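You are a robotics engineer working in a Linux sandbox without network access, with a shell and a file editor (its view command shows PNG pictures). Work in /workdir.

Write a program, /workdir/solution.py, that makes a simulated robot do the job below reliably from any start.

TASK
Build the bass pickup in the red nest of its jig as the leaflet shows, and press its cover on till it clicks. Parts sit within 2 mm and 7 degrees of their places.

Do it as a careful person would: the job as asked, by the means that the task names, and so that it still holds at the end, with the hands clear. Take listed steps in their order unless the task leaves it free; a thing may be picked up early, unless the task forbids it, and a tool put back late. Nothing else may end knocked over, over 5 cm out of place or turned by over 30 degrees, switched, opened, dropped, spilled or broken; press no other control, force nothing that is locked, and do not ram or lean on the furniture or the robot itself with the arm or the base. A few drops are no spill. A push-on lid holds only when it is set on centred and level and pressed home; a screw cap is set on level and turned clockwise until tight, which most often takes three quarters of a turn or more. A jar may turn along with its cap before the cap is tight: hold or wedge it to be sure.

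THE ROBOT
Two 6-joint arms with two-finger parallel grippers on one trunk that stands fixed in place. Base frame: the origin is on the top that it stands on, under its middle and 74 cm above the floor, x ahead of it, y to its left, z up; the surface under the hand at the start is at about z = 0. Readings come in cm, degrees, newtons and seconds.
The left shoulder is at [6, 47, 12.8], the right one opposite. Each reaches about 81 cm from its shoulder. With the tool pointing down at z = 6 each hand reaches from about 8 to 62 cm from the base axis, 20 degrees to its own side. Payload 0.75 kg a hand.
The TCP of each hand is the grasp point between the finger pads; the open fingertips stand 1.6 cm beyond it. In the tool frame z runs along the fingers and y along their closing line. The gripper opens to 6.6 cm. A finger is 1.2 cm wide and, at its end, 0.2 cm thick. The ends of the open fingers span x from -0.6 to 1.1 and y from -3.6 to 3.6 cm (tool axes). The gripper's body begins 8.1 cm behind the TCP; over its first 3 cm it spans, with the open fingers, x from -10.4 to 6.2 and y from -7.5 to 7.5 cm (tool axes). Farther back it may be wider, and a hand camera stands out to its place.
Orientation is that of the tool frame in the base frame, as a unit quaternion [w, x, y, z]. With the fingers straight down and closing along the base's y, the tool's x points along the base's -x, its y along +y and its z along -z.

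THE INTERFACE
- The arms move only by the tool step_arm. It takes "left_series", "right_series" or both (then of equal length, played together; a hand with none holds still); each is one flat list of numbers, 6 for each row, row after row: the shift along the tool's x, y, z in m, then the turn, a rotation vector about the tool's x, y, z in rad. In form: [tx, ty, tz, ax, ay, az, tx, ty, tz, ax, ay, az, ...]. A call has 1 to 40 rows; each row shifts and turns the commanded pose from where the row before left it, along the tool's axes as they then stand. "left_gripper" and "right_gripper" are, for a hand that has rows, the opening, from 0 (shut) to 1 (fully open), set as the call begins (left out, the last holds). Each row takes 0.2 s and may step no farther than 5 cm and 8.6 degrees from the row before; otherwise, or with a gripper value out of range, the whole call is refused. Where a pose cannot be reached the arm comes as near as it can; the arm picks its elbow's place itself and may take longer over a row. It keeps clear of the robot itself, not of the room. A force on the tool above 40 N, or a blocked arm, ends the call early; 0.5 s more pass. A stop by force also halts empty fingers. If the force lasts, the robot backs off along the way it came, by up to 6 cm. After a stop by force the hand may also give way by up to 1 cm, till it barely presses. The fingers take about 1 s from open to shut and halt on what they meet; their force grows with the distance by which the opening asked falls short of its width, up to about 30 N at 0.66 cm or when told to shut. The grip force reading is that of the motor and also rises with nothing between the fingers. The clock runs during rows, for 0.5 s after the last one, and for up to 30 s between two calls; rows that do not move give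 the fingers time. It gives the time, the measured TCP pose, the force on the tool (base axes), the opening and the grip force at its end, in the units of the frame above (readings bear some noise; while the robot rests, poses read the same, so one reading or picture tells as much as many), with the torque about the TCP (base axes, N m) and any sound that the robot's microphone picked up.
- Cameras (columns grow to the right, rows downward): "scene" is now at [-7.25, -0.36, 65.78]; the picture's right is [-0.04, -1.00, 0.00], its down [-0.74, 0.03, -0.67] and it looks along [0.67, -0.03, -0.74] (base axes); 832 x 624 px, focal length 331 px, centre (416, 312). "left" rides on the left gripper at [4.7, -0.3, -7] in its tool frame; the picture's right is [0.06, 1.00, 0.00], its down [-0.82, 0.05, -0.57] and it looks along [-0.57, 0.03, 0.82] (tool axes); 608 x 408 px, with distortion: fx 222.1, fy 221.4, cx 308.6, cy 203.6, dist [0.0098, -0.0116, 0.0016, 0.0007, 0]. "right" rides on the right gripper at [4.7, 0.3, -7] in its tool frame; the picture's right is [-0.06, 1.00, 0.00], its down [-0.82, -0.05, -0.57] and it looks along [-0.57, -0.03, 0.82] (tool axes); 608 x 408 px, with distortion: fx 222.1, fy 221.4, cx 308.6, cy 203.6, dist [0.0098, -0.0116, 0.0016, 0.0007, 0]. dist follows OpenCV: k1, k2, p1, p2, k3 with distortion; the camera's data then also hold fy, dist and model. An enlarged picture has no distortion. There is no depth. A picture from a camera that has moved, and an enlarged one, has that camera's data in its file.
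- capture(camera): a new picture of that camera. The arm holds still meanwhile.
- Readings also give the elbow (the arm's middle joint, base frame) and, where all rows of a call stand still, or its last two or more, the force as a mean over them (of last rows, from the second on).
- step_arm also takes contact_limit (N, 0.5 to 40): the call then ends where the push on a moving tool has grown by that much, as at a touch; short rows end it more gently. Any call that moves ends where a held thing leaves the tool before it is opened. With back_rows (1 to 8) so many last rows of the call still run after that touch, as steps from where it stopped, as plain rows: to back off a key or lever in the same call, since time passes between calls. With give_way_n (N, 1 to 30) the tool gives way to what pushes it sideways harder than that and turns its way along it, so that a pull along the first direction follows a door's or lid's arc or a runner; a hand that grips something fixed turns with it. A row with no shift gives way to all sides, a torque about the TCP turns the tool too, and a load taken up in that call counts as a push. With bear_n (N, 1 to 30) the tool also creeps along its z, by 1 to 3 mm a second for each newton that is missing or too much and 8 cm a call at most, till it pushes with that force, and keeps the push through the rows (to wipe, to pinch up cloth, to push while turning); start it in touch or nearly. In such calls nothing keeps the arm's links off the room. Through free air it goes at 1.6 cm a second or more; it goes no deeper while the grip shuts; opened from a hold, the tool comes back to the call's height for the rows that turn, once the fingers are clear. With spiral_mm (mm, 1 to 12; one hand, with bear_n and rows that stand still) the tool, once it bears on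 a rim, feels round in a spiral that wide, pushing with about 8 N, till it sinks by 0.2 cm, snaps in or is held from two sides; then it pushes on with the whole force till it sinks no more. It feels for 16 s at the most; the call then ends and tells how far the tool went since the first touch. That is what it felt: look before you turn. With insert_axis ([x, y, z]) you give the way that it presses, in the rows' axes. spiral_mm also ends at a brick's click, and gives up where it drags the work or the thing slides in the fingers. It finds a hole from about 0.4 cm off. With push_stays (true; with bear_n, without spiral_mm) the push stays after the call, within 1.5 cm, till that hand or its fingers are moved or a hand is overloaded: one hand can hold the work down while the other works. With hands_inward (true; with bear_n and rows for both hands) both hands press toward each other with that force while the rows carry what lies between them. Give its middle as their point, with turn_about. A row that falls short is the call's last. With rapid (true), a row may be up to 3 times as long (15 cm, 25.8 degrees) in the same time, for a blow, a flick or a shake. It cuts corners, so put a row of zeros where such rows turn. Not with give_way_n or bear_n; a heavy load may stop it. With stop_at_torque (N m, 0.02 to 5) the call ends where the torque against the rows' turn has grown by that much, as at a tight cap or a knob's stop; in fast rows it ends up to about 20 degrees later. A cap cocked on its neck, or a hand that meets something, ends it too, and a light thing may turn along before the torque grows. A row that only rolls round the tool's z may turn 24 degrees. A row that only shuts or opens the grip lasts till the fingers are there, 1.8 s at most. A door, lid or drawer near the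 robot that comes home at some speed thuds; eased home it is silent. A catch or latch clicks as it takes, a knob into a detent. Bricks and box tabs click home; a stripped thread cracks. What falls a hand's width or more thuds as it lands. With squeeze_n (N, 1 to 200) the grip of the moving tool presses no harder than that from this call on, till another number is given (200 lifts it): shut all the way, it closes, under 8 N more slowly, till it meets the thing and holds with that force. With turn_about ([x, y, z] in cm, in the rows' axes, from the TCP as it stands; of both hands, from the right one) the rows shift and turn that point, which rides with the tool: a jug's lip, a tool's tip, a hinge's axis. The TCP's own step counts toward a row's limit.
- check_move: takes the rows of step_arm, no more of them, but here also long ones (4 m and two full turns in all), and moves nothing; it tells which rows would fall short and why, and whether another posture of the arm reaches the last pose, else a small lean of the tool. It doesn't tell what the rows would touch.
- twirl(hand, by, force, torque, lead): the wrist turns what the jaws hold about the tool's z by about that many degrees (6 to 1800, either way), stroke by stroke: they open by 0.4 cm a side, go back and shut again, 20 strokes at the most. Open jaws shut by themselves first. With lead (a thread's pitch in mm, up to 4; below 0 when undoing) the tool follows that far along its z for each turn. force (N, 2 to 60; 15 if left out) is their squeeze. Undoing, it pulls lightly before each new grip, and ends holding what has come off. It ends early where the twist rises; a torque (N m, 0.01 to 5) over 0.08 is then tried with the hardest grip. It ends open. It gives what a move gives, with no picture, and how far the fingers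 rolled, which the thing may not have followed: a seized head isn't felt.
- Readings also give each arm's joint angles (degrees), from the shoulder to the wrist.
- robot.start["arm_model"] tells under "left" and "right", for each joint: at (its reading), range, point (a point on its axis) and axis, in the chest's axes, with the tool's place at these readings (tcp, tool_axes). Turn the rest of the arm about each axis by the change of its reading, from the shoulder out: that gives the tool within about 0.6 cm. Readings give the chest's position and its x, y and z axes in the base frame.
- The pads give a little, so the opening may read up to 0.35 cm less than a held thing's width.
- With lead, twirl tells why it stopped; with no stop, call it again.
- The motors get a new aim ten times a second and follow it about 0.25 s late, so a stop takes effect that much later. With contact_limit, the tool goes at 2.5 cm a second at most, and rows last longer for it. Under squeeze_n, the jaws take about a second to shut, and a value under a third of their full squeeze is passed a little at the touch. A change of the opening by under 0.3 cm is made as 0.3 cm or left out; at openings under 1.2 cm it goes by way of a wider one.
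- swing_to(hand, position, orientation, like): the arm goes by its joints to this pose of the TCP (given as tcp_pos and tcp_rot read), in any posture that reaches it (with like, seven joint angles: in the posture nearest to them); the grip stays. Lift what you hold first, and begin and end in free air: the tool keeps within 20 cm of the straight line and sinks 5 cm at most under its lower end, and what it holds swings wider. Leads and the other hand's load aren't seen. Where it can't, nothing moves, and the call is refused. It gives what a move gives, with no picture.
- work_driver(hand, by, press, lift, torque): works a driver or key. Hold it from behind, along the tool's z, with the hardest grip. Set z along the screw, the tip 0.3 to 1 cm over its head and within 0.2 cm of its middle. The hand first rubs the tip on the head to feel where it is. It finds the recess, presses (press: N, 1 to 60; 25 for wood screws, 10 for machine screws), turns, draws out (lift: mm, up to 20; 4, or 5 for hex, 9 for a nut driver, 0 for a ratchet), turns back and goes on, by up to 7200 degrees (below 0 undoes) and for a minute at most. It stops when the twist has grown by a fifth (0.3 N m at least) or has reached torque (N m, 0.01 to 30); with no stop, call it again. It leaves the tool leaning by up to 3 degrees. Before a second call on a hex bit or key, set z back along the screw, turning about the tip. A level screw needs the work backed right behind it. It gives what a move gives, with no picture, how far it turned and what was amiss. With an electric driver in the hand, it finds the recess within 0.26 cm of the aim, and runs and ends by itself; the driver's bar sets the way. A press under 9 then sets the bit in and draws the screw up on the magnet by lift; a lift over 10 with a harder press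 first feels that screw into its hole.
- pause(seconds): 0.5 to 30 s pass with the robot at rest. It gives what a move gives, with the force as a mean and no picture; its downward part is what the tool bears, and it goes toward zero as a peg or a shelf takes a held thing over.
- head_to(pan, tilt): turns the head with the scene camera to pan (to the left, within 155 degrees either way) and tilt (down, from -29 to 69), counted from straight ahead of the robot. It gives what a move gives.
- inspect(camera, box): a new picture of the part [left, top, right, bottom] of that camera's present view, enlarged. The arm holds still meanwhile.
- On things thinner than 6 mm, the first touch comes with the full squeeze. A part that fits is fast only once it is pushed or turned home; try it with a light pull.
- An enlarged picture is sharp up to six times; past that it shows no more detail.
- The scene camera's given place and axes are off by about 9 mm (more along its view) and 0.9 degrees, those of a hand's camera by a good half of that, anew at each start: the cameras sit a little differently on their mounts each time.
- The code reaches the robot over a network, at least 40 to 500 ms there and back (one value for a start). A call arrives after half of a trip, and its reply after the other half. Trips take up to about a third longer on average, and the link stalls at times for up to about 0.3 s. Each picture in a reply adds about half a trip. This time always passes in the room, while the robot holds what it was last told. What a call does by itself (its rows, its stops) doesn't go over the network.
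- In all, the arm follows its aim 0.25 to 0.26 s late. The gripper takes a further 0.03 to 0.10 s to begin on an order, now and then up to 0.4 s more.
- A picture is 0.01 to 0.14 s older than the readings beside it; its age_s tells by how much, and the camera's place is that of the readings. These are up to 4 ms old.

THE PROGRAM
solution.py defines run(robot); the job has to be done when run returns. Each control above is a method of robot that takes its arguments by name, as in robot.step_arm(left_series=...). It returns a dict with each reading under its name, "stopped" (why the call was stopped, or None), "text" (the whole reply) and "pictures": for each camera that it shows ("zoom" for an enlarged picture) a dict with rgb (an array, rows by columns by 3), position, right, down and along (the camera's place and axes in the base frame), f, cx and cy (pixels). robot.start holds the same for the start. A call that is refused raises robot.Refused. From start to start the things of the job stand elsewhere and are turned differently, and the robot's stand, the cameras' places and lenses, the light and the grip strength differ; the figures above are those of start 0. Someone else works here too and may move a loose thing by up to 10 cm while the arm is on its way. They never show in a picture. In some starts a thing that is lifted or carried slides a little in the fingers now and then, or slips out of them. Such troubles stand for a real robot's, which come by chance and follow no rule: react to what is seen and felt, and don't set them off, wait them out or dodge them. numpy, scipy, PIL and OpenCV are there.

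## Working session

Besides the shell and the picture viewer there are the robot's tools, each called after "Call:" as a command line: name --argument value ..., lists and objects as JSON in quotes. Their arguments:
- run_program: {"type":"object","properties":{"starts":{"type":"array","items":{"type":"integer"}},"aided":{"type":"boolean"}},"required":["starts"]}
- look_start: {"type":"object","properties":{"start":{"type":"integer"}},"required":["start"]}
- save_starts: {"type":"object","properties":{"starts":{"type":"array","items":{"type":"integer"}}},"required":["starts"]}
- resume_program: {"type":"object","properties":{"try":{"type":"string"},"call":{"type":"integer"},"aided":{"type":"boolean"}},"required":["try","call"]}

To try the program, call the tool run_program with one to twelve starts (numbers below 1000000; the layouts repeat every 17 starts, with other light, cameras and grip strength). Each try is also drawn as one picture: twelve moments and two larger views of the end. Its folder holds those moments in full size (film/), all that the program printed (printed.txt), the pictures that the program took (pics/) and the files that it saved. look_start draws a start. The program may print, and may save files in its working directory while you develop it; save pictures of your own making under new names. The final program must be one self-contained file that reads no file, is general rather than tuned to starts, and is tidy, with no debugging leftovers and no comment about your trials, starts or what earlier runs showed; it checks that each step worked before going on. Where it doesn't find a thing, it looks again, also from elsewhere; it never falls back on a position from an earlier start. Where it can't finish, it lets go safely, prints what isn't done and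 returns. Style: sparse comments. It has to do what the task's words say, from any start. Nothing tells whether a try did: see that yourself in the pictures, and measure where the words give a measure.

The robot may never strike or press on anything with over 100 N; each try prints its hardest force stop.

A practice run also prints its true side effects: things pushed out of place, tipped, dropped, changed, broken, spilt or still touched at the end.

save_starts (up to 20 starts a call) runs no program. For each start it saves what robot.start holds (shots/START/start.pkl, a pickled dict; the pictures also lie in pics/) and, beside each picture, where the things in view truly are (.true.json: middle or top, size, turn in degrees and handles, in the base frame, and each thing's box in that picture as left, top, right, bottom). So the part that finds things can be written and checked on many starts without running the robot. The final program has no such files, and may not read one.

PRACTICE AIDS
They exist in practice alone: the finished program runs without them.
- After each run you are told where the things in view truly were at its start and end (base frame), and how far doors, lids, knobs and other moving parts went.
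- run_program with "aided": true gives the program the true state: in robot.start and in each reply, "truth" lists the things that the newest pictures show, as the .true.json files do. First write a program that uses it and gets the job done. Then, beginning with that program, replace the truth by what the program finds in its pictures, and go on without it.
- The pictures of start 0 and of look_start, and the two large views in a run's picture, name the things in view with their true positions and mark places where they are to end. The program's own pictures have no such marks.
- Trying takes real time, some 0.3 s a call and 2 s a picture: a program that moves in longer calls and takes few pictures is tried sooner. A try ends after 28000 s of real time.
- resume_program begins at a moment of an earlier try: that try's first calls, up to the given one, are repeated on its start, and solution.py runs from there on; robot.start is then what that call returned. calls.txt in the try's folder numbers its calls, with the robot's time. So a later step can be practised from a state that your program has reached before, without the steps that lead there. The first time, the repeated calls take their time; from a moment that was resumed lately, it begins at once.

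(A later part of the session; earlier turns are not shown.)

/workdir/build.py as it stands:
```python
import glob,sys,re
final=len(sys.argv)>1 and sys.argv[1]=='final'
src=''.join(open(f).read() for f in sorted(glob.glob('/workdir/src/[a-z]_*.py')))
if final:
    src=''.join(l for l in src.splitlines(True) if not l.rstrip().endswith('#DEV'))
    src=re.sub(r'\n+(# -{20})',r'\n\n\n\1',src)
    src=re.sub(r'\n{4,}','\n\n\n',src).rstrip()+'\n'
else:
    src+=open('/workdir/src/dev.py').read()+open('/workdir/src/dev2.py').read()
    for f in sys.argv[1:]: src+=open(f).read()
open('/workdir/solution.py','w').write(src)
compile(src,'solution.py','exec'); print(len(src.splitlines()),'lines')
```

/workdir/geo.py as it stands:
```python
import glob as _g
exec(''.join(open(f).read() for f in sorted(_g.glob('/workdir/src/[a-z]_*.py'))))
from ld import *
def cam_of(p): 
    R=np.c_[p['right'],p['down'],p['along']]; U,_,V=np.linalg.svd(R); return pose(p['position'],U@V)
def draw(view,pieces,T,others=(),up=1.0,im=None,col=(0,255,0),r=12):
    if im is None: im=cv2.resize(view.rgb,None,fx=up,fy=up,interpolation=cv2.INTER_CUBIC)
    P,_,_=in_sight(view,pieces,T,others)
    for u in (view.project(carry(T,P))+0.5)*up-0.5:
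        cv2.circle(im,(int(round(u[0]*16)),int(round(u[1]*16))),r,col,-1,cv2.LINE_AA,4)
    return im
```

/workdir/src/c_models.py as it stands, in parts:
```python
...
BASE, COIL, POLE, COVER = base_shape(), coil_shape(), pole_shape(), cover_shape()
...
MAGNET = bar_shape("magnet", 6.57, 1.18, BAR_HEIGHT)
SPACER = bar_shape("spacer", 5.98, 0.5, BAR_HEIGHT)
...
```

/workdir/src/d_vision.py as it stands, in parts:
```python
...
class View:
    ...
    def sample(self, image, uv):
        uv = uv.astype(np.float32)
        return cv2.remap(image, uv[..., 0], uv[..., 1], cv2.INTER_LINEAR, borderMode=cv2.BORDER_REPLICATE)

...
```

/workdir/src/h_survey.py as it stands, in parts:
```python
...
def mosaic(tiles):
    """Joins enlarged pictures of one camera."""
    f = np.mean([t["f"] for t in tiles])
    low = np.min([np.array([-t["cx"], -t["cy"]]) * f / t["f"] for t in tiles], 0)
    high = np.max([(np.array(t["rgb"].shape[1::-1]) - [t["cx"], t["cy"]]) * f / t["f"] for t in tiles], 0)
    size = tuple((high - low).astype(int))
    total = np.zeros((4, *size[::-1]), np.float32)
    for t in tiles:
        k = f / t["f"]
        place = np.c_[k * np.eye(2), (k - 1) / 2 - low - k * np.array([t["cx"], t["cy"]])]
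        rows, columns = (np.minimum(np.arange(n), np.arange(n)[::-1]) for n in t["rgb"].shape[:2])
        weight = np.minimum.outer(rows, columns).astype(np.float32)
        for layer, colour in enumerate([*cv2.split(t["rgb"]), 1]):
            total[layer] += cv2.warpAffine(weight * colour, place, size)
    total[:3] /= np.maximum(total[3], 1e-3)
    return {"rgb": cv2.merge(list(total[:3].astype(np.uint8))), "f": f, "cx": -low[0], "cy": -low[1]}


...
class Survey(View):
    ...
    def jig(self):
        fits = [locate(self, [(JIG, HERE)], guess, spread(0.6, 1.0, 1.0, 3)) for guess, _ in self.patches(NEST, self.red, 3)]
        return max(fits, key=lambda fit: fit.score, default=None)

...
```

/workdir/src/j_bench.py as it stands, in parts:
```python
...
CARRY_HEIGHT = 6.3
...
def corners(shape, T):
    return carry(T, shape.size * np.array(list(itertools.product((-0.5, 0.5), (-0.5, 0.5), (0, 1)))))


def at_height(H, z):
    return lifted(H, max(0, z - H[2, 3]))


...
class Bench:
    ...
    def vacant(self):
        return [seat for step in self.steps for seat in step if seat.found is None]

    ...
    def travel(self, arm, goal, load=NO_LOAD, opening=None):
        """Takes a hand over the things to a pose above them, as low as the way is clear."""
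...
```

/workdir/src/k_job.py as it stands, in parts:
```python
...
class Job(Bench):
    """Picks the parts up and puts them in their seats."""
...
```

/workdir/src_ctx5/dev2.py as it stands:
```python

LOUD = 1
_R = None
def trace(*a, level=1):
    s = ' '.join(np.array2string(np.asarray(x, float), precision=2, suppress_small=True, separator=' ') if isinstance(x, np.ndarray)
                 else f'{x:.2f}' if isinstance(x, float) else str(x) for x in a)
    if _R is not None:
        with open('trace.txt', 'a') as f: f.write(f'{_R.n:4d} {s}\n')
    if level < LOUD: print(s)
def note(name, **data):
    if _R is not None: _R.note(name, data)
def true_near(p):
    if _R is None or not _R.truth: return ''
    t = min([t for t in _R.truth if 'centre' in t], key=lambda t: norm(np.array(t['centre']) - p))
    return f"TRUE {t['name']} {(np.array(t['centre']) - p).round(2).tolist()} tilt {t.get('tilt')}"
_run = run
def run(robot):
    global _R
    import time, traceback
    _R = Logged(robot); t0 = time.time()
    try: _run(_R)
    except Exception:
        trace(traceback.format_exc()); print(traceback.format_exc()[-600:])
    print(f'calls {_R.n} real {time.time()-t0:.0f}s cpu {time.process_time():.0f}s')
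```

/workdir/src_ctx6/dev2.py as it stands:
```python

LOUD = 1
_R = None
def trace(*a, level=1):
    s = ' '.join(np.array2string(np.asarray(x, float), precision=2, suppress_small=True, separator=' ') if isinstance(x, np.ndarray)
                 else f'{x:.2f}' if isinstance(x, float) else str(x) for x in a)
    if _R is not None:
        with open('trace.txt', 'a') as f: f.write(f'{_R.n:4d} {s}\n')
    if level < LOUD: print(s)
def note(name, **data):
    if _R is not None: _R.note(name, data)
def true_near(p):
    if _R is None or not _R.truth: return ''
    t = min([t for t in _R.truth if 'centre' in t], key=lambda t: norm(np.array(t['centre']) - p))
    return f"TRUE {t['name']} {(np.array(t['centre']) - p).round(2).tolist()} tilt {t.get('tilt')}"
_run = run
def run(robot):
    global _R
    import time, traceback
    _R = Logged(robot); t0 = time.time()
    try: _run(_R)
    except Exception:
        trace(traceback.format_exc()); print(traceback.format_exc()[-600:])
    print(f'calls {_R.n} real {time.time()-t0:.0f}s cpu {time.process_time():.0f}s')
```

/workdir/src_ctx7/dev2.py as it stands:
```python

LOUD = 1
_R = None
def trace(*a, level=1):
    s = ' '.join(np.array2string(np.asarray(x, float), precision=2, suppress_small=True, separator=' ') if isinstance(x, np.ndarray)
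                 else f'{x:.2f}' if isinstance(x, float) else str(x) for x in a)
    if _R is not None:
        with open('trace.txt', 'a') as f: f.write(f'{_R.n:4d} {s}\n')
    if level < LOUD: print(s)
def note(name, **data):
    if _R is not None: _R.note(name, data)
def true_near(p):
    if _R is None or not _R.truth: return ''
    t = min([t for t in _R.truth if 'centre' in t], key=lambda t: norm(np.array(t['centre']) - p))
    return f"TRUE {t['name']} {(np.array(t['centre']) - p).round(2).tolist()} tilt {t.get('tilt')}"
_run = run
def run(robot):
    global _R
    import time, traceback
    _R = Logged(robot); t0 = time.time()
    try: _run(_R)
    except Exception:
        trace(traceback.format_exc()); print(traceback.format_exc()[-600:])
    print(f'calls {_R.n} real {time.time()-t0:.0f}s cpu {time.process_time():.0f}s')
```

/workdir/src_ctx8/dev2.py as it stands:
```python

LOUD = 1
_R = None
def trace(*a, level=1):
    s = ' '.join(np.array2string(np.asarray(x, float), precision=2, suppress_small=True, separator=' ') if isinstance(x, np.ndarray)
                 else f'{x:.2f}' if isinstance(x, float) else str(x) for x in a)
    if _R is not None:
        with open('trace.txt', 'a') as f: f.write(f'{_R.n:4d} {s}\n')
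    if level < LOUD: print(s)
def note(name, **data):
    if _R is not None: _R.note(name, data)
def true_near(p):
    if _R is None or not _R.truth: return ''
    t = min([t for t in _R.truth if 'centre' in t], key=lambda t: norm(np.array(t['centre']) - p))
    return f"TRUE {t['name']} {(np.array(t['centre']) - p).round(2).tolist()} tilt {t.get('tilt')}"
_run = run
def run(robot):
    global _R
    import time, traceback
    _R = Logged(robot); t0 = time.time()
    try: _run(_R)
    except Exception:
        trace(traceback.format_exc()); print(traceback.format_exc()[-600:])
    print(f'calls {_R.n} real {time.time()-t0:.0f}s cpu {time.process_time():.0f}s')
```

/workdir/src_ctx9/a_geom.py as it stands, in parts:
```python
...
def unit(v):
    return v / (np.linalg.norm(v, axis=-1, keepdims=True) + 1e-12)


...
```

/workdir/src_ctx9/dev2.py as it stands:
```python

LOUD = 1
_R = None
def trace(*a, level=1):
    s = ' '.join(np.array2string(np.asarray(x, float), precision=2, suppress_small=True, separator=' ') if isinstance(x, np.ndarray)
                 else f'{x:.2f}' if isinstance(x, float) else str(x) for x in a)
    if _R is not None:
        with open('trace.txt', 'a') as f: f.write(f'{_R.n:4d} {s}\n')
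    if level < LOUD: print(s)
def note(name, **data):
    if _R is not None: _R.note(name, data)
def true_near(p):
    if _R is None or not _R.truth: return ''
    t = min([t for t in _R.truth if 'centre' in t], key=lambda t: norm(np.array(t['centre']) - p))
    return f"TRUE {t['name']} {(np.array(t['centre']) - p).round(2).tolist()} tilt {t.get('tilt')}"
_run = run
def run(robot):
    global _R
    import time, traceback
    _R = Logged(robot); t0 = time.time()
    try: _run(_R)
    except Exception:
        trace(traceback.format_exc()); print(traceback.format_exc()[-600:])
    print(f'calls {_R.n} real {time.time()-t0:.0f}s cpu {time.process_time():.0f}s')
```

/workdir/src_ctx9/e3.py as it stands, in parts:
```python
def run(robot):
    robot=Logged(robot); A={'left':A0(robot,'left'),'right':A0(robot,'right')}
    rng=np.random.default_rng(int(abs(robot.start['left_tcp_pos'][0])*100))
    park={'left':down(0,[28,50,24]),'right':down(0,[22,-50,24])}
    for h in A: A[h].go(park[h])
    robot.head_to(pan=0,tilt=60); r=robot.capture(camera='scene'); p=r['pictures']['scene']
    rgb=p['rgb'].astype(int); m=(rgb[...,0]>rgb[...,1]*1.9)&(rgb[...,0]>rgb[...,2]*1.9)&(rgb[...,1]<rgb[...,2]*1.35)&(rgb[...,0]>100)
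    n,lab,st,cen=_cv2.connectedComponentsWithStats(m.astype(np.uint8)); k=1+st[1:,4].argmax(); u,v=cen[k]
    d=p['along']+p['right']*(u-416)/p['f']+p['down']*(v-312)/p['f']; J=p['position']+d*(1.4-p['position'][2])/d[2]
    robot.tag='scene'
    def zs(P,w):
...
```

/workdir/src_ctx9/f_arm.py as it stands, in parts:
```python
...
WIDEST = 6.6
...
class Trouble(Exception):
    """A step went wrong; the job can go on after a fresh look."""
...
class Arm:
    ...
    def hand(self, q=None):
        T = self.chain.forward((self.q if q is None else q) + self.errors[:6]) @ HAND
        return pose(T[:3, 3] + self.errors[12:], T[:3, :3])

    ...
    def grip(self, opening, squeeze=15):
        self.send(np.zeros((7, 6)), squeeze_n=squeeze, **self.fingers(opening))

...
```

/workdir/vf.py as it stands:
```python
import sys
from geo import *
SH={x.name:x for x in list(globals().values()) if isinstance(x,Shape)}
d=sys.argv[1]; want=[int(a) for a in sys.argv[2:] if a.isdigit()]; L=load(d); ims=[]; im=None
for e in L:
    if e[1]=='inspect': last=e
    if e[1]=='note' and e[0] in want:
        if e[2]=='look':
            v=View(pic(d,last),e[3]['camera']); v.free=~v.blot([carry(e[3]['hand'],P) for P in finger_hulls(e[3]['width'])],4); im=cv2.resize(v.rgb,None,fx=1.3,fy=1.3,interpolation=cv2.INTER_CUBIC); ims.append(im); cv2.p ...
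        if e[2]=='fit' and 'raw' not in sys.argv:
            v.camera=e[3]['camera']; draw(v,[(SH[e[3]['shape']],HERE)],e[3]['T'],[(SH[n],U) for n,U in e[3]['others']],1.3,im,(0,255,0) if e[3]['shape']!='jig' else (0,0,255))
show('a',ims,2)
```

```bash
cd /workdir; cat > src/dev3.py <<'E'

import random as _random
_insert = Job.insert
def _letting_go(self, move):
    if not hasattr(self, 'todo'):
        self.dice = _random.Random(repr(self.robot.start['left_tcp_pos']) + repr(self.robot.start['pictures']['scene']['f']))
        self.todo = self.dice.sample([BASE, MAGNET, SPACER, COIL, COVER], 3) + [POLE]
    if move.shape in self.todo and self.dice.random() < 1.6 / sum(s.shape is move.shape for s in self.vacant()):
        self.todo.remove(move.shape)
        arm, goal = move.arm, at_height(move.end @ move.G, CARRY_HEIGHT)
        goal = goal.copy(); goal[:2, 3] += unit(arm.hand()[:2, 3] - goal[:2, 3]) * self.dice.uniform(0, 9)
        self.travel(arm, goal, corners(move.shape, move.held))
        arm.grip(min(move.width + 1.0, WIDEST))
        raise Trouble(f"PRACTICE DROP {move.shape.name} {(goal[:2, 3] - self.jig.T[:2, 3]).round(0)}")
    _insert(self, move)
Job.insert = _letting_go
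E
python3 build.py src/dev3.py
```

```text
2309 lines
```

Call:
run_program --starts '[320,321,322,323,324,325,326,327]' --aided true

```text
start 320: the program ran to its end; ended at 1002 s after 460 calls; force stops 0; side effects: none; picture: runs/030_start320/film.png
truly, at the start (base frame, cm): pickup base plate middle [41.5, -1.2, 1.4], turned -71.0 degrees; bar magnet middle [26.7, 6.3, 0.5], turned -109.0 degrees; maple spacer middle [29.6, -29.4, 0.5], turned 41.0 degrees; wound coil middle [40.0, 14.0, 0.6], turned -165.0 degrees; maple spacer middle [43.0, -14.4, 0.5], turned -48.0 degrees; wound coil middle [33.6, 30.6, 0.6], turned -99.0 degrees; pole piece middle [29.0, 24.1, 1.1], turned 88.0 degrees; pole piece middle [29.1, -5.7, 1.1], turned 167.0 degrees; pole piece middle [10.7, -20.5, 1.1], turned -150.0 degrees; pole piece middle [12.5, -8.0, 1.1], turned 154.0 degrees; pole piece middle [16.4, 0.1, 1.1], turned 36.0 degrees; pole piece middle [23.7, 13.3, 1.1], turned 16.0 degrees; pole piece middle [20.0, 7.3, 1.1], turned -3.0 degrees; pole piece middle [33.1, -10.2, 1.1], turned -140.0 degrees; pickup cover middle [53.0, -22.5, 1.2], turned 165.0 degrees; leaflet middle [58.8, 5.1, 13.3], turned -86.0 degrees
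truly, at the end (base frame, cm): pickup base plate middle [33.8, 3.0, 2.4], turned -90.0 degrees; bar magnet middle [33.8, 2.9, 2.1], turned -90.0 degrees; maple spacer middle [32.3, -5.5, 0.8], turned -75.0 degrees; wound coil middle [40.0, 14.0, 0.6], turned -165.0 degrees; maple spacer middle [31.8, 3.0, 2.1], turned 90.0 degrees; wound coil middle [33.6, 30.6, 0.6], turned -99.0 degrees; pole piece middle [29.0, 24.1, 1.1], turned 88.0 degrees; pole piece middle [29.1, -5.7, 1.1], turned 167.0 degrees; pole piece middle [10.7, -20.5, 1.1], turned -150.0 degrees; pole piece middle [12.5, -8.0, 1.1], turned 154.0 degrees; pole piece middle [16.4, 0.1, 1.1], turned 36.0 degrees; pole piece middle [23.7, 13.3, 1.1], turned 16.0 degrees; pole piece middle [20.0, 7.3, 1.1], turned -3.0 degrees; pole piece middle [22.1, 2.0, 1.1], turned -170.0 degrees; pickup cover middle [53.0, -22.5, 1.2], turned 165.0 degrees; transverse bar middle [30.4, -45.7, 0.8], turned 0.0 degrees
TROUBLE PRACTICE DROP spacer [ -2. -10.]
TROUBLE there is no way to get the spacer to its place
TROUBLE the spacer is not where it was
TROUBLE there is no way to get the spacer to its place
TROUBLE no spacer is to be seen
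TROUBLE there is no way to get the spacer to its place
TROUBLE there is no way to get the spacer to its place
TROUBLE the fingers do not get down beside the spacer
TROUBLE the fingers do not get down beside the spacer
Not done: spacer, coil, coil, pole piece, pole piece, pole piece, pole piece, pole piece, pole piece, pole piece, pole piece, cover - at last, the fingers do not get down beside the spacer
calls 461 real 1098s cpu 240s

start 321: the program ran to its end; ended at 1866 s after 746 calls; force stops 0; side effects: none; picture: runs/030_start321/film.png
truly, at the start (base frame, cm): pickup base plate middle [19.3, 6.8, 1.0], turned -13.0 degrees; bar magnet middle [44.4, -1.8, 0.5], turned -91.0 degrees; maple spacer middle [43.1, -16.3, 0.5], turned -44.0 degrees; wound coil middle [42.7, 25.0, 0.6], turned -136.0 degrees; maple spacer middle [38.3, -33.6, 0.5], turned 95.0 degrees; wound coil middle [33.0, 34.2, 0.6], turned -141.0 degrees; pole piece middle [32.6, -18.1, 1.1], turned -171.0 degrees; pole piece middle [33.2, 13.5, 1.1], turned 95.0 degrees; pole piece middle [29.4, 16.8, 1.1], turned 0.0 degrees; pole piece middle [30.4, -26.8, 1.1], turned -144.0 degrees; pole piece middle [21.7, -30.9, 1.1], turned -163.0 degrees; pole piece middle [37.1, -10.6, 1.1], turned 76.0 degrees; pole piece middle [38.2, 10.2, 1.9], turned 12.0 degrees; pole piece middle [14.7, -14.7, 1.1], turned -103.0 degrees; pickup cover middle [14.4, -25.2, 1.2], turned -127.0 degrees; end block middle [41.9, -36.0, 3.3], turned -10.0 degrees
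truly, at the end (base frame, cm): pickup base plate middle [33.9, 3.0, 2.4], turned -90.0 degrees; bar magnet middle [33.9, 2.9, 2.1], turned -90.0 degrees; maple spacer middle [34.1, -5.0, 1.1], turned 84.0 degrees; wound coil middle [42.7, 25.0, 0.6], turned -136.0 degrees; maple spacer middle [31.9, 2.9, 2.1], turned 90.0 degrees; wound coil middle [33.0, 34.2, 0.6], turned -141.0 degrees; pole piece middle [32.6, -18.1, 1.1], turned -171.0 degrees; pole piece middle [33.2, 13.5, 1.1], turned 95.0 degrees; pole piece middle [29.4, 16.8, 1.1], turned 0.0 degrees; pole piece middle [30.4, -26.8, 1.1], turned -144.0 degrees; pole piece middle [21.7, -30.9, 1.1], turned -163.0 degrees; pole piece middle [37.1, -10.6, 1.1], turned 76.0 degrees; pole piece middle [34.5, 19.8, 1.1], turned -18.0 degrees; pole piece middle [14.7, -14.7, 1.1], turned -103.0 degrees; pickup cover middle [14.4, -25.2, 1.2], turned -127.0 degrees; transverse bar middle [30.4, -45.7, 0.8], turned 0.0 degrees
TROUBLE PRACTICE DROP base plate [-3.  1.]
TROUBLE the base plate is not where it was
TROUBLE stopped in row 13 (left hand): the held thing left the tool; the commanded pose is now the measured one
TROUBLE the fingers do not get down beside the magnet
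TROUBLE the fingers do not get down beside the magnet
TROUBLE the fingers do not get down beside the magnet
TROUBLE the fingers do not get down beside the magnet
TROUBLE PRACTICE DROP spacer [-1. -2.]
TROUBLE there is no way to get the spacer to its place
TROUBLE there is no way to get the spacer to its place
TROUBLE the spacer is not where it was
TROUBLE the spacer is not where it was
TROUBLE the spacer is not where it was
TROUBLE no spacer is to be seen
TROUBLE there is no way to get the spacer to its place
TROUBLE the spacer is not where it was
Not done: spacer, coil, coil, pole piece, pole piece, pole piece, pole piece, pole piece, pole piece, pole piece, pole piece, cover - at last, the spacer is not where it was
calls 747 real 1873s cpu 489s

start 322: the program ran to its end; ended at 1733 s after 768 calls; force stops 0; side effects: top bar was pushed out of place; picture: runs/030_start322/film.png
truly, at the start (base frame, cm): pickup base plate middle [23.9, 20.3, 1.0], turned -159.0 degrees; bar magnet middle [28.0, 29.6, 0.5], turned 162.0 degrees; maple spacer middle [33.7, 24.7, 0.5], turned 81.0 degrees; wound coil middle [14.9, 7.3, 0.6], turned 59.0 degrees; maple spacer middle [34.2, -19.6, 0.5], turned -60.0 degrees; wound coil middle [47.2, 35.8, 0.6], turned -117.0 degrees; pole piece middle [43.5, 10.3, 1.1], turned -156.0 degrees; pole piece middle [34.6, -6.4, 1.1], turned 30.0 degrees; pole piece middle [41.6, 19.9, 1.1], turned -166.0 degrees; pole piece middle [26.0, 2.4, 1.1], turned 167.0 degrees; pole piece middle [48.5, 23.5, 1.1], turned 40.0 degrees; pole piece middle [42.9, -15.1, 1.1], turned -85.0 degrees; pole piece middle [34.9, 5.8, 1.9], turned -24.0 degrees; pole piece middle [21.3, 8.9, 1.1], turned 93.0 degrees;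 pickup cover middle [45.9, 1.2, 1.2], turned -98.0 degrees; long finger brace middle [24.4, -26.5, 0.6], turned 0.0 degrees
truly, at the end (base frame, cm): pickup base plate middle [33.8, 13.1, 2.4], turned 90.0 degrees; bar magnet middle [33.8, 14.4, 2.3], turned 91.0 degrees; maple spacer middle [33.5, 21.0, 1.1], turned 98.0 degrees; wound coil middle [14.9, 7.3, 0.6], turned 59.0 degrees; maple spacer middle [31.9, 13.1, 2.1], turned 90.0 degrees; wound coil middle [47.2, 35.8, 0.6], turned -117.0 degrees; pole piece middle [43.5, 10.3, 1.1], turned -156.0 degrees; pole piece middle [34.6, -6.4, 1.1], turned 30.0 degrees; pole piece middle [41.6, 19.9, 1.1], turned -166.0 degrees; pole piece middle [26.0, 2.4, 1.1], turned 167.0 degrees; pole piece middle [48.5, 23.5, 1.1], turned 40.0 degrees; pole piece middle [42.9, -15.1, 1.1], turned -85.0 degrees; pole piece middle [43.8, 25.0, 1.1], turned 6.0 degrees; pole piece middle [21.3, 8.9, 1.1], turned 93.0 degrees; pickup cover middle [45.9, 1.2, 1.2], turned -98.0 degrees; lower cross brace middle [34.9, -40.0, 0.8], turned 0.0 degrees
TROUBLE the base plate is not where it was
TROUBLE PRACTICE DROP base plate [-5.  2.]
TROUBLE PRACTICE DROP magnet [-1.  2.]
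TROUBLE the magnet has slid too far in the fingers
TROUBLE the magnet has slid too far in the fingers
TROUBLE the magnet has slid too far in the fingers
TROUBLE the magnet has slid too far in the fingers
TROUBLE PRACTICE DROP spacer [-1.  8.]
TROUBLE there is no way to get the spacer to its place
TROUBLE there is no way to get the spacer to its place
TROUBLE there is no way to get the spacer to its place
TROUBLE no spacer is to be seen
TROUBLE there is no way to get the spacer to its place
TROUBLE there is no way to get the spacer to its place
TROUBLE there is no way to get the spacer to its place
TROUBLE there is no way to get the spacer to its place
Not done: spacer, coil, coil, pole piece, pole piece, pole piece, pole piece, pole piece, pole piece, pole piece, pole piece, cover - at last, there is no way to get the spacer to its place
calls 769 real 1831s cpu 420s

start 323: the program ran to its end; ended at 1711 s after 841 calls; force stops 0; side effects: top end block tipped; top end block was pushed out of place; picture: runs/030_start323/film.png
truly, at the start (base frame, cm): pickup base plate middle [20.1, 5.5, 1.0], turned -66.0 degrees; bar magnet middle [35.1, -3.9, 0.5], turned -31.0 degrees; maple spacer middle [45.7, 18.6, 0.5], turned 144.0 degrees; wound coil middle [18.3, 22.3, 0.6], turned -168.0 degrees; maple spacer middle [16.4, -20.3, 0.5], turned 75.0 degrees; wound coil middle [34.4, 35.3, 0.6], turned -112.0 degrees; pole piece middle [20.9, -21.3, 1.1], turned 67.0 degrees; pole piece middle [38.4, -10.5, 1.1], turned -39.0 degrees; pole piece middle [29.1, -15.8, 1.1], turned -160.0 degrees; pole piece middle [35.7, 25.6, 1.1], turned -94.0 degrees; pole piece middle [62.0, -4.6, 1.1], turned 9.0 degrees; pole piece middle [44.7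, 12.5, 1.1], turned -43.0 degrees; pole piece middle [19.8, 14.4, 1.1], turned 159.0 degrees; pickup cover middle [45.4, -4.9, 1.2], turned -103.0 degrees; leaflet middle [61.7, 21.7, 13.3], turned -92.0 degrees; end block middle [41.9, -26.0, 3.3], turned -10.0 degrees
truly, at the end (base frame, cm): pickup base plate middle [33.9, 13.0, 2.4], turned -90.0 degrees; bar magnet middle [34.0, 12.9, 2.2], turned 90.0 degrees; maple spacer middle [31.9, 12.9, 2.1], turned -90.0 degrees; wound coil middle [35.2, 12.9, 3.2], turned 90.0 degrees; wound coil middle [32.7, 12.9, 3.2], turned -90.0 degrees; pole piece middle [32.8, 10.1, 3.1], turned -60.0 degrees; pole piece middle [35.2, 15.7, 3.0], turned -108.0 degrees; pole piece middle [32.8, 11.9, 3.1], turned 156.0 degrees; pole piece middle [35.2, 12.0, 3.1], turned 152.0 degrees; pole piece middle [32.7, 13.8, 3.0], turned 43.0 degrees; pole piece middle [35.1, 10.1, 3.1], turned -68.0 degrees; pole piece middle [32.7, 15.7, 3.0], turned -143.0 degrees; pickup cover middle [33.9, 13.0, 2.9], turned 90.0 degrees; lower cross brace middle [34.9, -40.0, 0.8], turned 0.0 degrees; transverse bar middle [30.4, -35.7, 0.8], turned 0.0 degrees; flat brace middle [27.9, -31.0, 1.1], turned 0.0 degrees
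TROUBLE PRACTICE DROP spacer [5. 4.]
TROUBLE the fingers do not get down beside the spacer
TROUBLE PRACTICE DROP coil [-1.  1.]
TROUBLE the coil is not in the fingers
TROUBLE the fingers do not get down beside the coil
TROUBLE the fingers do not get down beside the coil
TROUBLE the fingers do not get down beside the coil
TROUBLE PRACTICE DROP pole piece [-4.  1.]
TROUBLE PRACTICE DROP cover [ 3. -4.]
The pickup is built, and its cover has clicked home.
calls 842 real 1780s cpu 193s

start 324: the program ran to its end; ended at 1740 s after 705 calls; force stops 0; side effects: none; picture: runs/030_start324/film.png
truly, at the start (base frame, cm): pickup base plate middle [39.4, 7.3, 1.8], turned 140.0 degrees; bar magnet middle [37.4, 12.6, 0.5], turned 142.0 degrees; maple spacer middle [36.6, -26.0, 0.5], turned -18.0 degrees; wound coil middle [8.4, 0.7, 0.6], turned -80.0 degrees; maple spacer middle [14.4, -9.5, 0.5], turned -34.0 degrees; wound coil middle [34.0, 25.8, 0.6], turned 65.0 degrees; pole piece middle [22.4, 4.2, 1.1], turned -27.0 degrees; pole piece middle [23.5, -10.5, 1.1], turned 57.0 degrees; pole piece middle [16.2, -15.6, 1.1], turned -89.0 degrees; pole piece middle [15.2, -0.4, 1.1], turned 10.0 degrees; pole piece middle [29.6, -34.5, 1.1], turned 98.0 degrees; pole piece middle [48.0, -21.6, 1.1], turned -85.0 degrees; pole piece middle [30.2, -13.0, 1.1], turned -99.0 degrees; pickup cover middle [45.7, -14.2, 1.2], turned -90.0 degrees; leaflet middle [60.8, 0.4, 13.3], turned -92.0 degrees; end block middle [41.9, -41.0, 3.3], turned -10.0 degrees
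truly, at the end (base frame, cm): pickup base plate middle [33.9, -2.0, 2.4], turned 90.0 degrees; bar magnet middle [33.9, -2.0, 2.1], turned -90.0 degrees; maple spacer middle [31.9, -2.0, 2.1], turned 90.0 degrees; wound coil middle [8.4, 0.7, 0.6], turned -80.0 degrees; wound coil middle [35.2, -1.9, 3.1], turned -90.0 degrees; pole piece middle [22.4, 4.2, 1.1], turned -27.0 degrees; pole piece middle [23.5, -10.5, 1.1], turned 57.0 degrees; pole piece middle [16.2, -15.6, 1.1], turned -89.0 degrees; pole piece middle [45.3, -3.4, 1.1], turned 73.0 degrees; pole piece middle [29.6, -34.5, 1.1], turned 98.0 degrees; pole piece middle [48.0, -21.6, 1.1], turned -85.0 degrees; pole piece middle [30.2, -13.0, 1.1], turned -99.0 degrees; pickup cover middle [45.7, -14.2, 1.2], turned -90.0 degrees; flat brace middle [27.9, -46.0, 1.1], turned 0.0 degrees; transverse bar middle [30.4, -50.7, 0.8], turned 0.0 degrees; long finger brace middle [24.4, -41.5, 0.6], turned 0.0 degrees
TROUBLE PRACTICE DROP spacer [-2. -0.]
TROUBLE stopped in row 3 (right hand): the held thing left the tool; the commanded pose is now the measured one
TROUBLE stopped in row 7 (right hand): the held thing left the tool; the commanded pose is now the measured one
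TROUBLE stopped in row 7 (right hand): the held thing left the tool; the commanded pose is now the measured one
TROUBLE PRACTICE DROP coil [1. 5.]
TROUBLE the coil is not where it was
TROUBLE the coil is not where it was
TROUBLE the coil is not where it was
TROUBLE the coil is not in the fingers
TROUBLE the coil is not in the fingers
TROUBLE the coil is not in the fingers
TROUBLE the coil is not in the fingers
TROUBLE the coil is not in the fingers
Not done: coil, pole piece, pole piece, pole piece, pole piece, pole piece, pole piece, pole piece, pole piece, cover - at last, the coil is not in the fingers
calls 706 real 1674s cpu 301s

start 325: the program ran to its end; ended at 986 s after 420 calls; force stops 2, the hardest at 46 N; side effects: none; picture: runs/030_start325/film.png
truly, at the start (base frame, cm): pickup base plate middle [20.3, 20.8, 1.4], turned -108.0 degrees; bar magnet middle [23.2, 9.9, 0.5], turned 123.0 degrees; maple spacer middle [21.8, 0.1, 0.5], turned -72.0 degrees; wound coil middle [44.6, 4.1, 0.6], turned 128.0 degrees; maple spacer middle [22.6, -14.0, 0.5], turned 88.0 degrees; wound coil middle [33.3, 23.5, 0.6], turned 159.0 degrees; pole piece middle [37.3, -9.4, 1.1], turned 175.0 degrees; pole piece middle [36.3, 13.4, 1.1], turned -15.0 degrees; pole piece middle [29.5, -29.2, 1.1], turned 117.0 degrees; pole piece middle [31.1, -7.7, 1.1], turned 170.0 degrees; pole piece middle [14.4, -7.0, 1.1], turned -171.0 degrees; pole piece middle [37.6, 3.7, 1.9], turned 65.0 degrees; pole piece middle [19.5, -9.8, 1.1], turned -169.0 degrees; pole piece middle [17.1, -21.5, 1.1], turned -153.0 degrees; pickup cover middle [41.5, -16.9, 1.2], turned -58.0 degrees; leaflet middle [59.6, -5.3, 13.3], turned -91.0 degrees
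truly, at the end (base frame, cm): pickup base plate middle [33.9, 3.0, 2.4], turned -90.0 degrees; bar magnet middle [34.0, 2.9, 2.1], turned 90.0 degrees; maple spacer middle [32.0, 2.9, 2.1], turned -90.0 degrees; wound coil middle [44.6, 4.1, 0.6], turned 128.0 degrees; maple spacer middle [35.9, 2.9, 2.1], turned -90.0 degrees; wound coil middle [34.5, 9.4, 2.0], turned 111.0 degrees; pole piece middle [37.3, -9.4, 1.1], turned 175.0 degrees; pole piece middle [40.5, 16.6, 0.5], turned -53.0 degrees; pole piece middle [29.5, -29.2, 1.1], turned 117.0 degrees; pole piece middle [31.1, -7.7, 1.1], turned 170.0 degrees; pole piece middle [14.4, -7.0, 1.1], turned -171.0 degrees; pole piece middle [43.5, 25.0, 1.1], turned -175.0 degrees; pole piece middle [19.5, -9.8, 1.1], turned -169.0 degrees; pole piece middle [17.1, -21.5, 1.1], turned -153.0 degrees; pickup cover middle [41.5, -16.9, 1.2], turned -58.0 degrees; transverse bar middle [30.4, -45.7, 0.8], turned 0.0 degrees
TROUBLE PRACTICE DROP base plate [-1.  1.]
TROUBLE PRACTICE DROP coil [1. 7.]
TROUBLE the fingers do not get down beside the coil
TROUBLE the coil is not where it was
TROUBLE the fingers do not get down beside the coil
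TROUBLE stopped in row 5 (left hand): the force on the tool passed its limit at 42 N (the readings are from after the stop); the commanded pose is now the measured one
TROUBLE stopped in row 4 (left hand): the force on the tool passed its limit at 46 N (the readings are from after the stop); the commanded pose is now the measured one
Not done: coil, coil, pole piece, pole piece, pole piece, pole piece, pole piece, pole piece, pole piece, pole piece, cover - at last, stopped in row 4 (left hand): the force on the tool passed its limit at 46 N (the readings are from after the stop); the commanded pose is now the measured one
calls 421 real 1005s cpu 144s

start 326: the program ran to its end; ended at 626 s after 242 calls; force stops 0; side effects: none; picture: runs/030_start326/film.png
truly, at the start (base frame, cm): pickup base plate middle [9.7, 18.2, 1.0], turned -102.0 degrees; bar magnet middle [26.8, -0.5, 0.5], turned -95.0 degrees; maple spacer middle [21.5, 2.9, 0.5], turned -78.0 degrees; wound coil middle [14.9, 1.6, 0.6], turned 56.0 degrees; maple spacer middle [42.7, -0.9, 0.5], turned 52.0 degrees; wound coil middle [32.8, 23.9, 0.6], turned 55.0 degrees; pole piece middle [40.9, -8.8, 1.1], turned 117.0 degrees; pole piece middle [11.0, -5.5, 1.1], turned -82.0 degrees; pole piece middle [20.5, -7.1, 1.1], turned 138.0 degrees; pole piece middle [34.5, -16.3, 1.1], turned -126.0 degrees; pole piece middle [45.7, -8.9, 1.1], turned 147.0 degrees; pole piece middle [17.6, -24.2, 1.1], turned 8.0 degrees; pole piece middle [37.3, -15.5, 1.1], turned -34.0 degrees; pole piece middle [37.0, -25.0, 1.1], turned -157.0 degrees; pickup cover middle [46.6, -18.2, 1.2], turned -86.0 degrees; leaflet middle [62.1, 8.4, 13.3], turned -92.0 degrees
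truly, at the end (base frame, cm): pickup base plate middle [9.7, 18.2, 1.0], turned -102.0 degrees; bar magnet middle [26.8, -0.5, 0.5], turned -95.0 degrees; maple spacer middle [21.5, 2.9, 0.5], turned -78.0 degrees; wound coil middle [14.9, 1.6, 0.6], turned 56.0 degrees; maple spacer middle [42.7, -0.9, 0.5], turned 52.0 degrees; wound coil middle [32.8, 23.9, 0.6], turned 55.0 degrees; pole piece middle [40.9, -8.8, 1.1], turned 117.0 degrees; pole piece middle [11.0, -5.5, 1.1], turned -82.0 degrees; pole piece middle [20.5, -7.1, 1.1], turned 138.0 degrees; pole piece middle [34.5, -16.3, 1.1], turned -126.0 degrees; pole piece middle [45.7, -8.9, 1.1], turned 147.0 degrees; pole piece middle [17.6, -24.2, 1.1], turned 8.0 degrees; pole piece middle [37.3, -15.5, 1.1], turned -34.0 degrees; pole piece middle [37.0, -25.0, 1.1], turned -157.0 degrees; pickup cover middle [46.6, -18.2, 1.2], turned -86.0 degrees; transverse bar middle [30.4, -45.7, 0.8], turned 0.0 degrees
TROUBLE the base plate is not where it was
TROUBLE the base plate is not where it was
TROUBLE no base plate is to be seen
TROUBLE the base plate is not where it was
TROUBLE the base plate is not where it was
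TROUBLE no base plate is to be seen
TROUBLE the base plate is not where it was
TROUBLE the base plate is not where it was
Not done: base plate, magnet, spacer, spacer, coil, coil, pole piece, pole piece, pole piece, pole piece, pole piece, pole piece, pole piece, pole piece, cover - at last, the base plate is not where it was
calls 243 real 701s cpu 184s

start 327: the program ran to its end; ended at 1974 s after 1016 calls; force stops 0; side effects: none; picture: runs/030_start327/film.png
truly, at the start (base frame, cm): pickup base plate middle [23.5, 19.0, 1.0], turned -1.0 degrees; bar magnet middle [14.2, 16.5, 0.5], turned -84.0 degrees; maple spacer middle [36.3, -16.6, 0.5], turned 82.0 degrees; wound coil middle [41.6, 14.4, 0.6], turned -66.0 degrees; maple spacer middle [38.0, 23.4, 0.5], turned 23.0 degrees; wound coil middle [36.7, 44.8, 0.6], turned -31.0 degrees; pole piece middle [47.9, -9.5, 1.1], turned 43.0 degrees; pole piece middle [28.6, 37.0, 1.1], turned 11.0 degrees; pole piece middle [21.3, 0.2, 1.1], turned -127.0 degrees; pole piece middle [18.2, -12.6, 1.1], turned 77.0 degrees; pole piece middle [26.4, -19.9, 1.1], turned -119.0 degrees; pole piece middle [42.4, -20.2, 1.1], turned -140.0 degrees; pole piece middle [31.6, 7.2, 1.9], turned 170.0 degrees; pole piece middle [38.1, -3.1, 1.1], turned -130.0 degrees; pickup cover middle [18.7, 5.5, 1.2], turned -180.0 degrees; leaflet middle [58.9, 21.1, 13.3], turned -92.0 degrees
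truly, at the end (base frame, cm): pickup base plate middle [33.9, 13.0, 2.3], turned -90.0 degrees; maple spacer middle [35.9, 13.0, 2.1], turned -90.0 degrees; wound coil middle [32.7, 13.0, 3.1], turned -90.0 degrees; maple spacer middle [31.9, 13.0, 2.1], turned -90.0 degrees; wound coil middle [35.1, 13.0, 3.1], turned -90.0 degrees; pole piece middle [32.8, 12.0, 3.0], turned 161.0 degrees; pole piece middle [32.7, 13.9, 3.0], turned -38.0 degrees; pole piece middle [35.1, 10.1, 3.0], turned -22.0 degrees; pole piece middle [35.1, 13.9, 3.0], turned 16.0 degrees; pole piece middle [32.7, 10.1, 3.0], turned 121.0 degrees; pole piece middle [35.1, 15.8, 3.0], turned -9.0 degrees; pole piece middle [32.7, 15.9, 3.0], turned 65.0 degrees; pole piece middle [35.1, 12.0, 3.0], turned 166.0 degrees; pickup cover middle [33.9, 13.0, 2.8], turned -90.0 degrees; lower cross brace middle [34.9, -40.0, 0.8], turned 0.0 degrees; transverse bar middle [30.4, -35.7, 0.8], turned 0.0 degrees
TROUBLE PRACTICE DROP base plate [-2.  1.]
TROUBLE PRACTICE DROP spacer [-2.  1.]
TROUBLE the spacer is not where it was
TROUBLE PRACTICE DROP pole piece [ 1. -3.]
TROUBLE the pole piece is not where it was
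TROUBLE the pole piece is not where it was
TROUBLE the pole piece does not go in
TROUBLE the pole piece does not go in
TROUBLE the pole piece is not where it was
TROUBLE PRACTICE DROP cover [-6. -3.]
The pickup is built, and its cover has clicked home.
calls 1017 real 2122s cpu 187s
```

```bash
cd /workdir; cp -r src src_ctx9b; cut -c1-170 runs/030_start326/trace.txt | grep -v "found \(rack\|cover\|coil\|rest\|pole\|spacer\|magnet\)" | grep -v travel | head -48; grep -h "sight base" runs/029_start309/trace.txt runs/028_start309/trace.txt | head -8; python3 vf.py runs/030_start326 $(grep -m1 "sight base" runs/030_start326/trace.txt | awk '{print $1}')
```

```text
   7 fingers left 0.71 [-0.22 -0.58  0.59  0.45  0.09 -1.55]
   9 fingers left 0.12 [-0.22 -0.58  0.6   0.54  0.14 -1.63]
  11 fingers right 0.96 [ 0.56 -0.27  0.87  0.41 -0.13 -0.04]
  13 fingers right 0.81 [ 0.54 -0.27  0.84  0.75 -0.07 -0.32]
  22  sight jig 0.86 550 7.44 [  9.12  -6.58 -23.43   1.33  -1.7    4.14]
  24  sight jig 0.26 540 13.04 [3.21 1.92 0.8  0.11 1.08 0.03]
  26  sight jig 0.48 564 30.46 [ 4.97 -0.74  3.76 -0.09 -0.45  0.5 ]
  28  sight jig 0.22 531 11.02 [-0.94 -2.51  1.97  0.26  0.16  0.01]
  30  sight jig 0.93 487 32.24 [-1.08 -4.21  2.93  0.45 -0.77  0.13]
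  32  sight jig 0.46 516 16.03 [ 2.11  0.65 -1.22  0.22  0.05 -0.01]
  32 errors left [-0.01 -3.08  0.99 -1.19  1.76  3.77]
  35  sight jig 0.88 592 2.29 [  5.38 -15.4   -2.99  -3.09  -0.85   4.3 ]
  37  sight jig 0.92 555 1.58 [ 0.19  0.34 -0.02  0.02  0.68  0.06]
  39  sight jig 0.83 592 0.43 [ 0.48  0.45  0.3  -0.14 -0.11 -0.02]
  41  sight jig 0.89 525 1.73 [ 0.29 -0.49 -0.31 -0.24 -0.26  0.03]
  43  sight jig 0.93 458 1.50 [ 0.2   0.49  0.17  0.05 -0.24  0.05]
  45  sight jig 0.91 540 0.38 [ 0.15  0.17 -0.1   0.02  0.05  0.07]
  45 errors right [ 0.02 -0.22  0.01  1.8  -2.48  4.12]
  46 found base plate 1 of 1 [ 9.9 18.4 -0.   0.9]
  46 MOVE base plate left 0.06 [ 9.9 18.3 -0. ] [34.3  3.4] G [0.  0.3 0.  0. ] 5.80
  48  sight base plate 0.30 576 0.54 [-1.01 -0.77  0.   -0.06 -0.08  0.03]
  48  sight base plate 0.90 576 5.89 [ -0.92  -0.42 -11.13   0.25  -0.2   -0.08]
  48  sight base plate 0.33 576 11.79 [-0.53  3.59 -3.2   1.68 -0.4   0.3 ]
  48 TROUBLE the base plate is not where it was
  56 found base plate 1 of 1 [ 9.9 18.3 -0.1  0.9]
  56 MOVE base plate left 0.36 [ 9.9 18.3 -0. ] [34.3  3.4] G [0.8 0.3 0.  0. ] 5.80
  58  sight base plate 0.28 562 2.61 [-0.65  1.31 -0.67 -0.09 -0.13  0.02]
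  58  sight base plate 0.90 562 6.44 [ -0.91  -0.21 -11.65   0.2   -0.35  -0.05]
  58  sight base plate 0.30 562 0.14 [-0.98  0.03 -0.31 -0.16 -0.08  0.  ]
  58 TROUBLE the base plate is not where it was
  66 found base plate 0 of 1
  66 rummage base plate [ 9.91 18.32 -0.07  0.88] [ 9.91 18.32 -0.08  0.88] [ 9.91 18.32 -0.06  0.88]
  71 rummage base plate
  77 rummage base plate
  83 rummage base plate
  89 rummage base plate
  95 rummage base plate [ 30.38 -39.12   0.75   0.58] [ 25.32 -39.56   0.5    0.48]
  95 SUSPECT base plate [ 30.38 -39.12   0.75] 0.33 0.77 TRUE transverse bar [0.03, -6.27, -0.85] tilt 0
  98  sight base plate 0.24 561 3.86 [ 0.32  0.05  0.98  7.64 -0.19 -1.98]
  98  sight base plate 0.22 562 2.38 [-4.59  0.09 -0.07  7.9   0.84 -1.93]
  98  sight base plate 0.18 586 0.39 [-1.1   1.86  0.21  0.18  0.29 -3.21]
  98 SUSPECT base plate [ 25.32 -39.56   0.5 ] 0.34 1.05 TRUE flat brace [2.63, -1.13, -0.3] tilt 0
 100  sight base plate 0.21 534 9.54 [  8.75   4.5    1.02   4.39   2.83 -13.61]
 100  sight base plate 0.24 553 9.87 [  8.59   4.39   5.02  11.33   5.13 -12.8 ]
 100  sight base plate 0.21 566 3.54 [  1.96   6.83   0.6    0.23  -0.   -13.79]
 105 rummage base plate
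 111 rummage base plate [10.11 18.56 -0.04  0.69] [26.84 -5.23  0.94  0.45]
 117 rummage base plate [10.22 17.32  0.3   0.67] [10.25 17.25  0.35  0.67] [10.32 16.77  0.49  0.61]
  48  sight base plate 0.80 576 3.68 [-1.21 -1.5   1.23  0.11  0.51 -0.01]
  48  sight base plate 0.81 568 0.31 [-1.23 -1.47  1.34  0.41  1.21 -0.05]
  50  sight base plate 0.79 576 0.30 [ 0.23  0.02  0.11  0.02  0.09 -0.06]
  48  sight base plate 0.79 576 2.39 [-1.26 -1.57  0.67  0.14  0.4  -0.06]
  48  sight base plate 0.80 568 0.25 [-1.29 -1.56  0.75  0.39  1.06 -0.1 ]
  50  sight base plate 0.79 576 0.45 [ 0.02  0.    0.36  0.02  0.22 -0.02]
```

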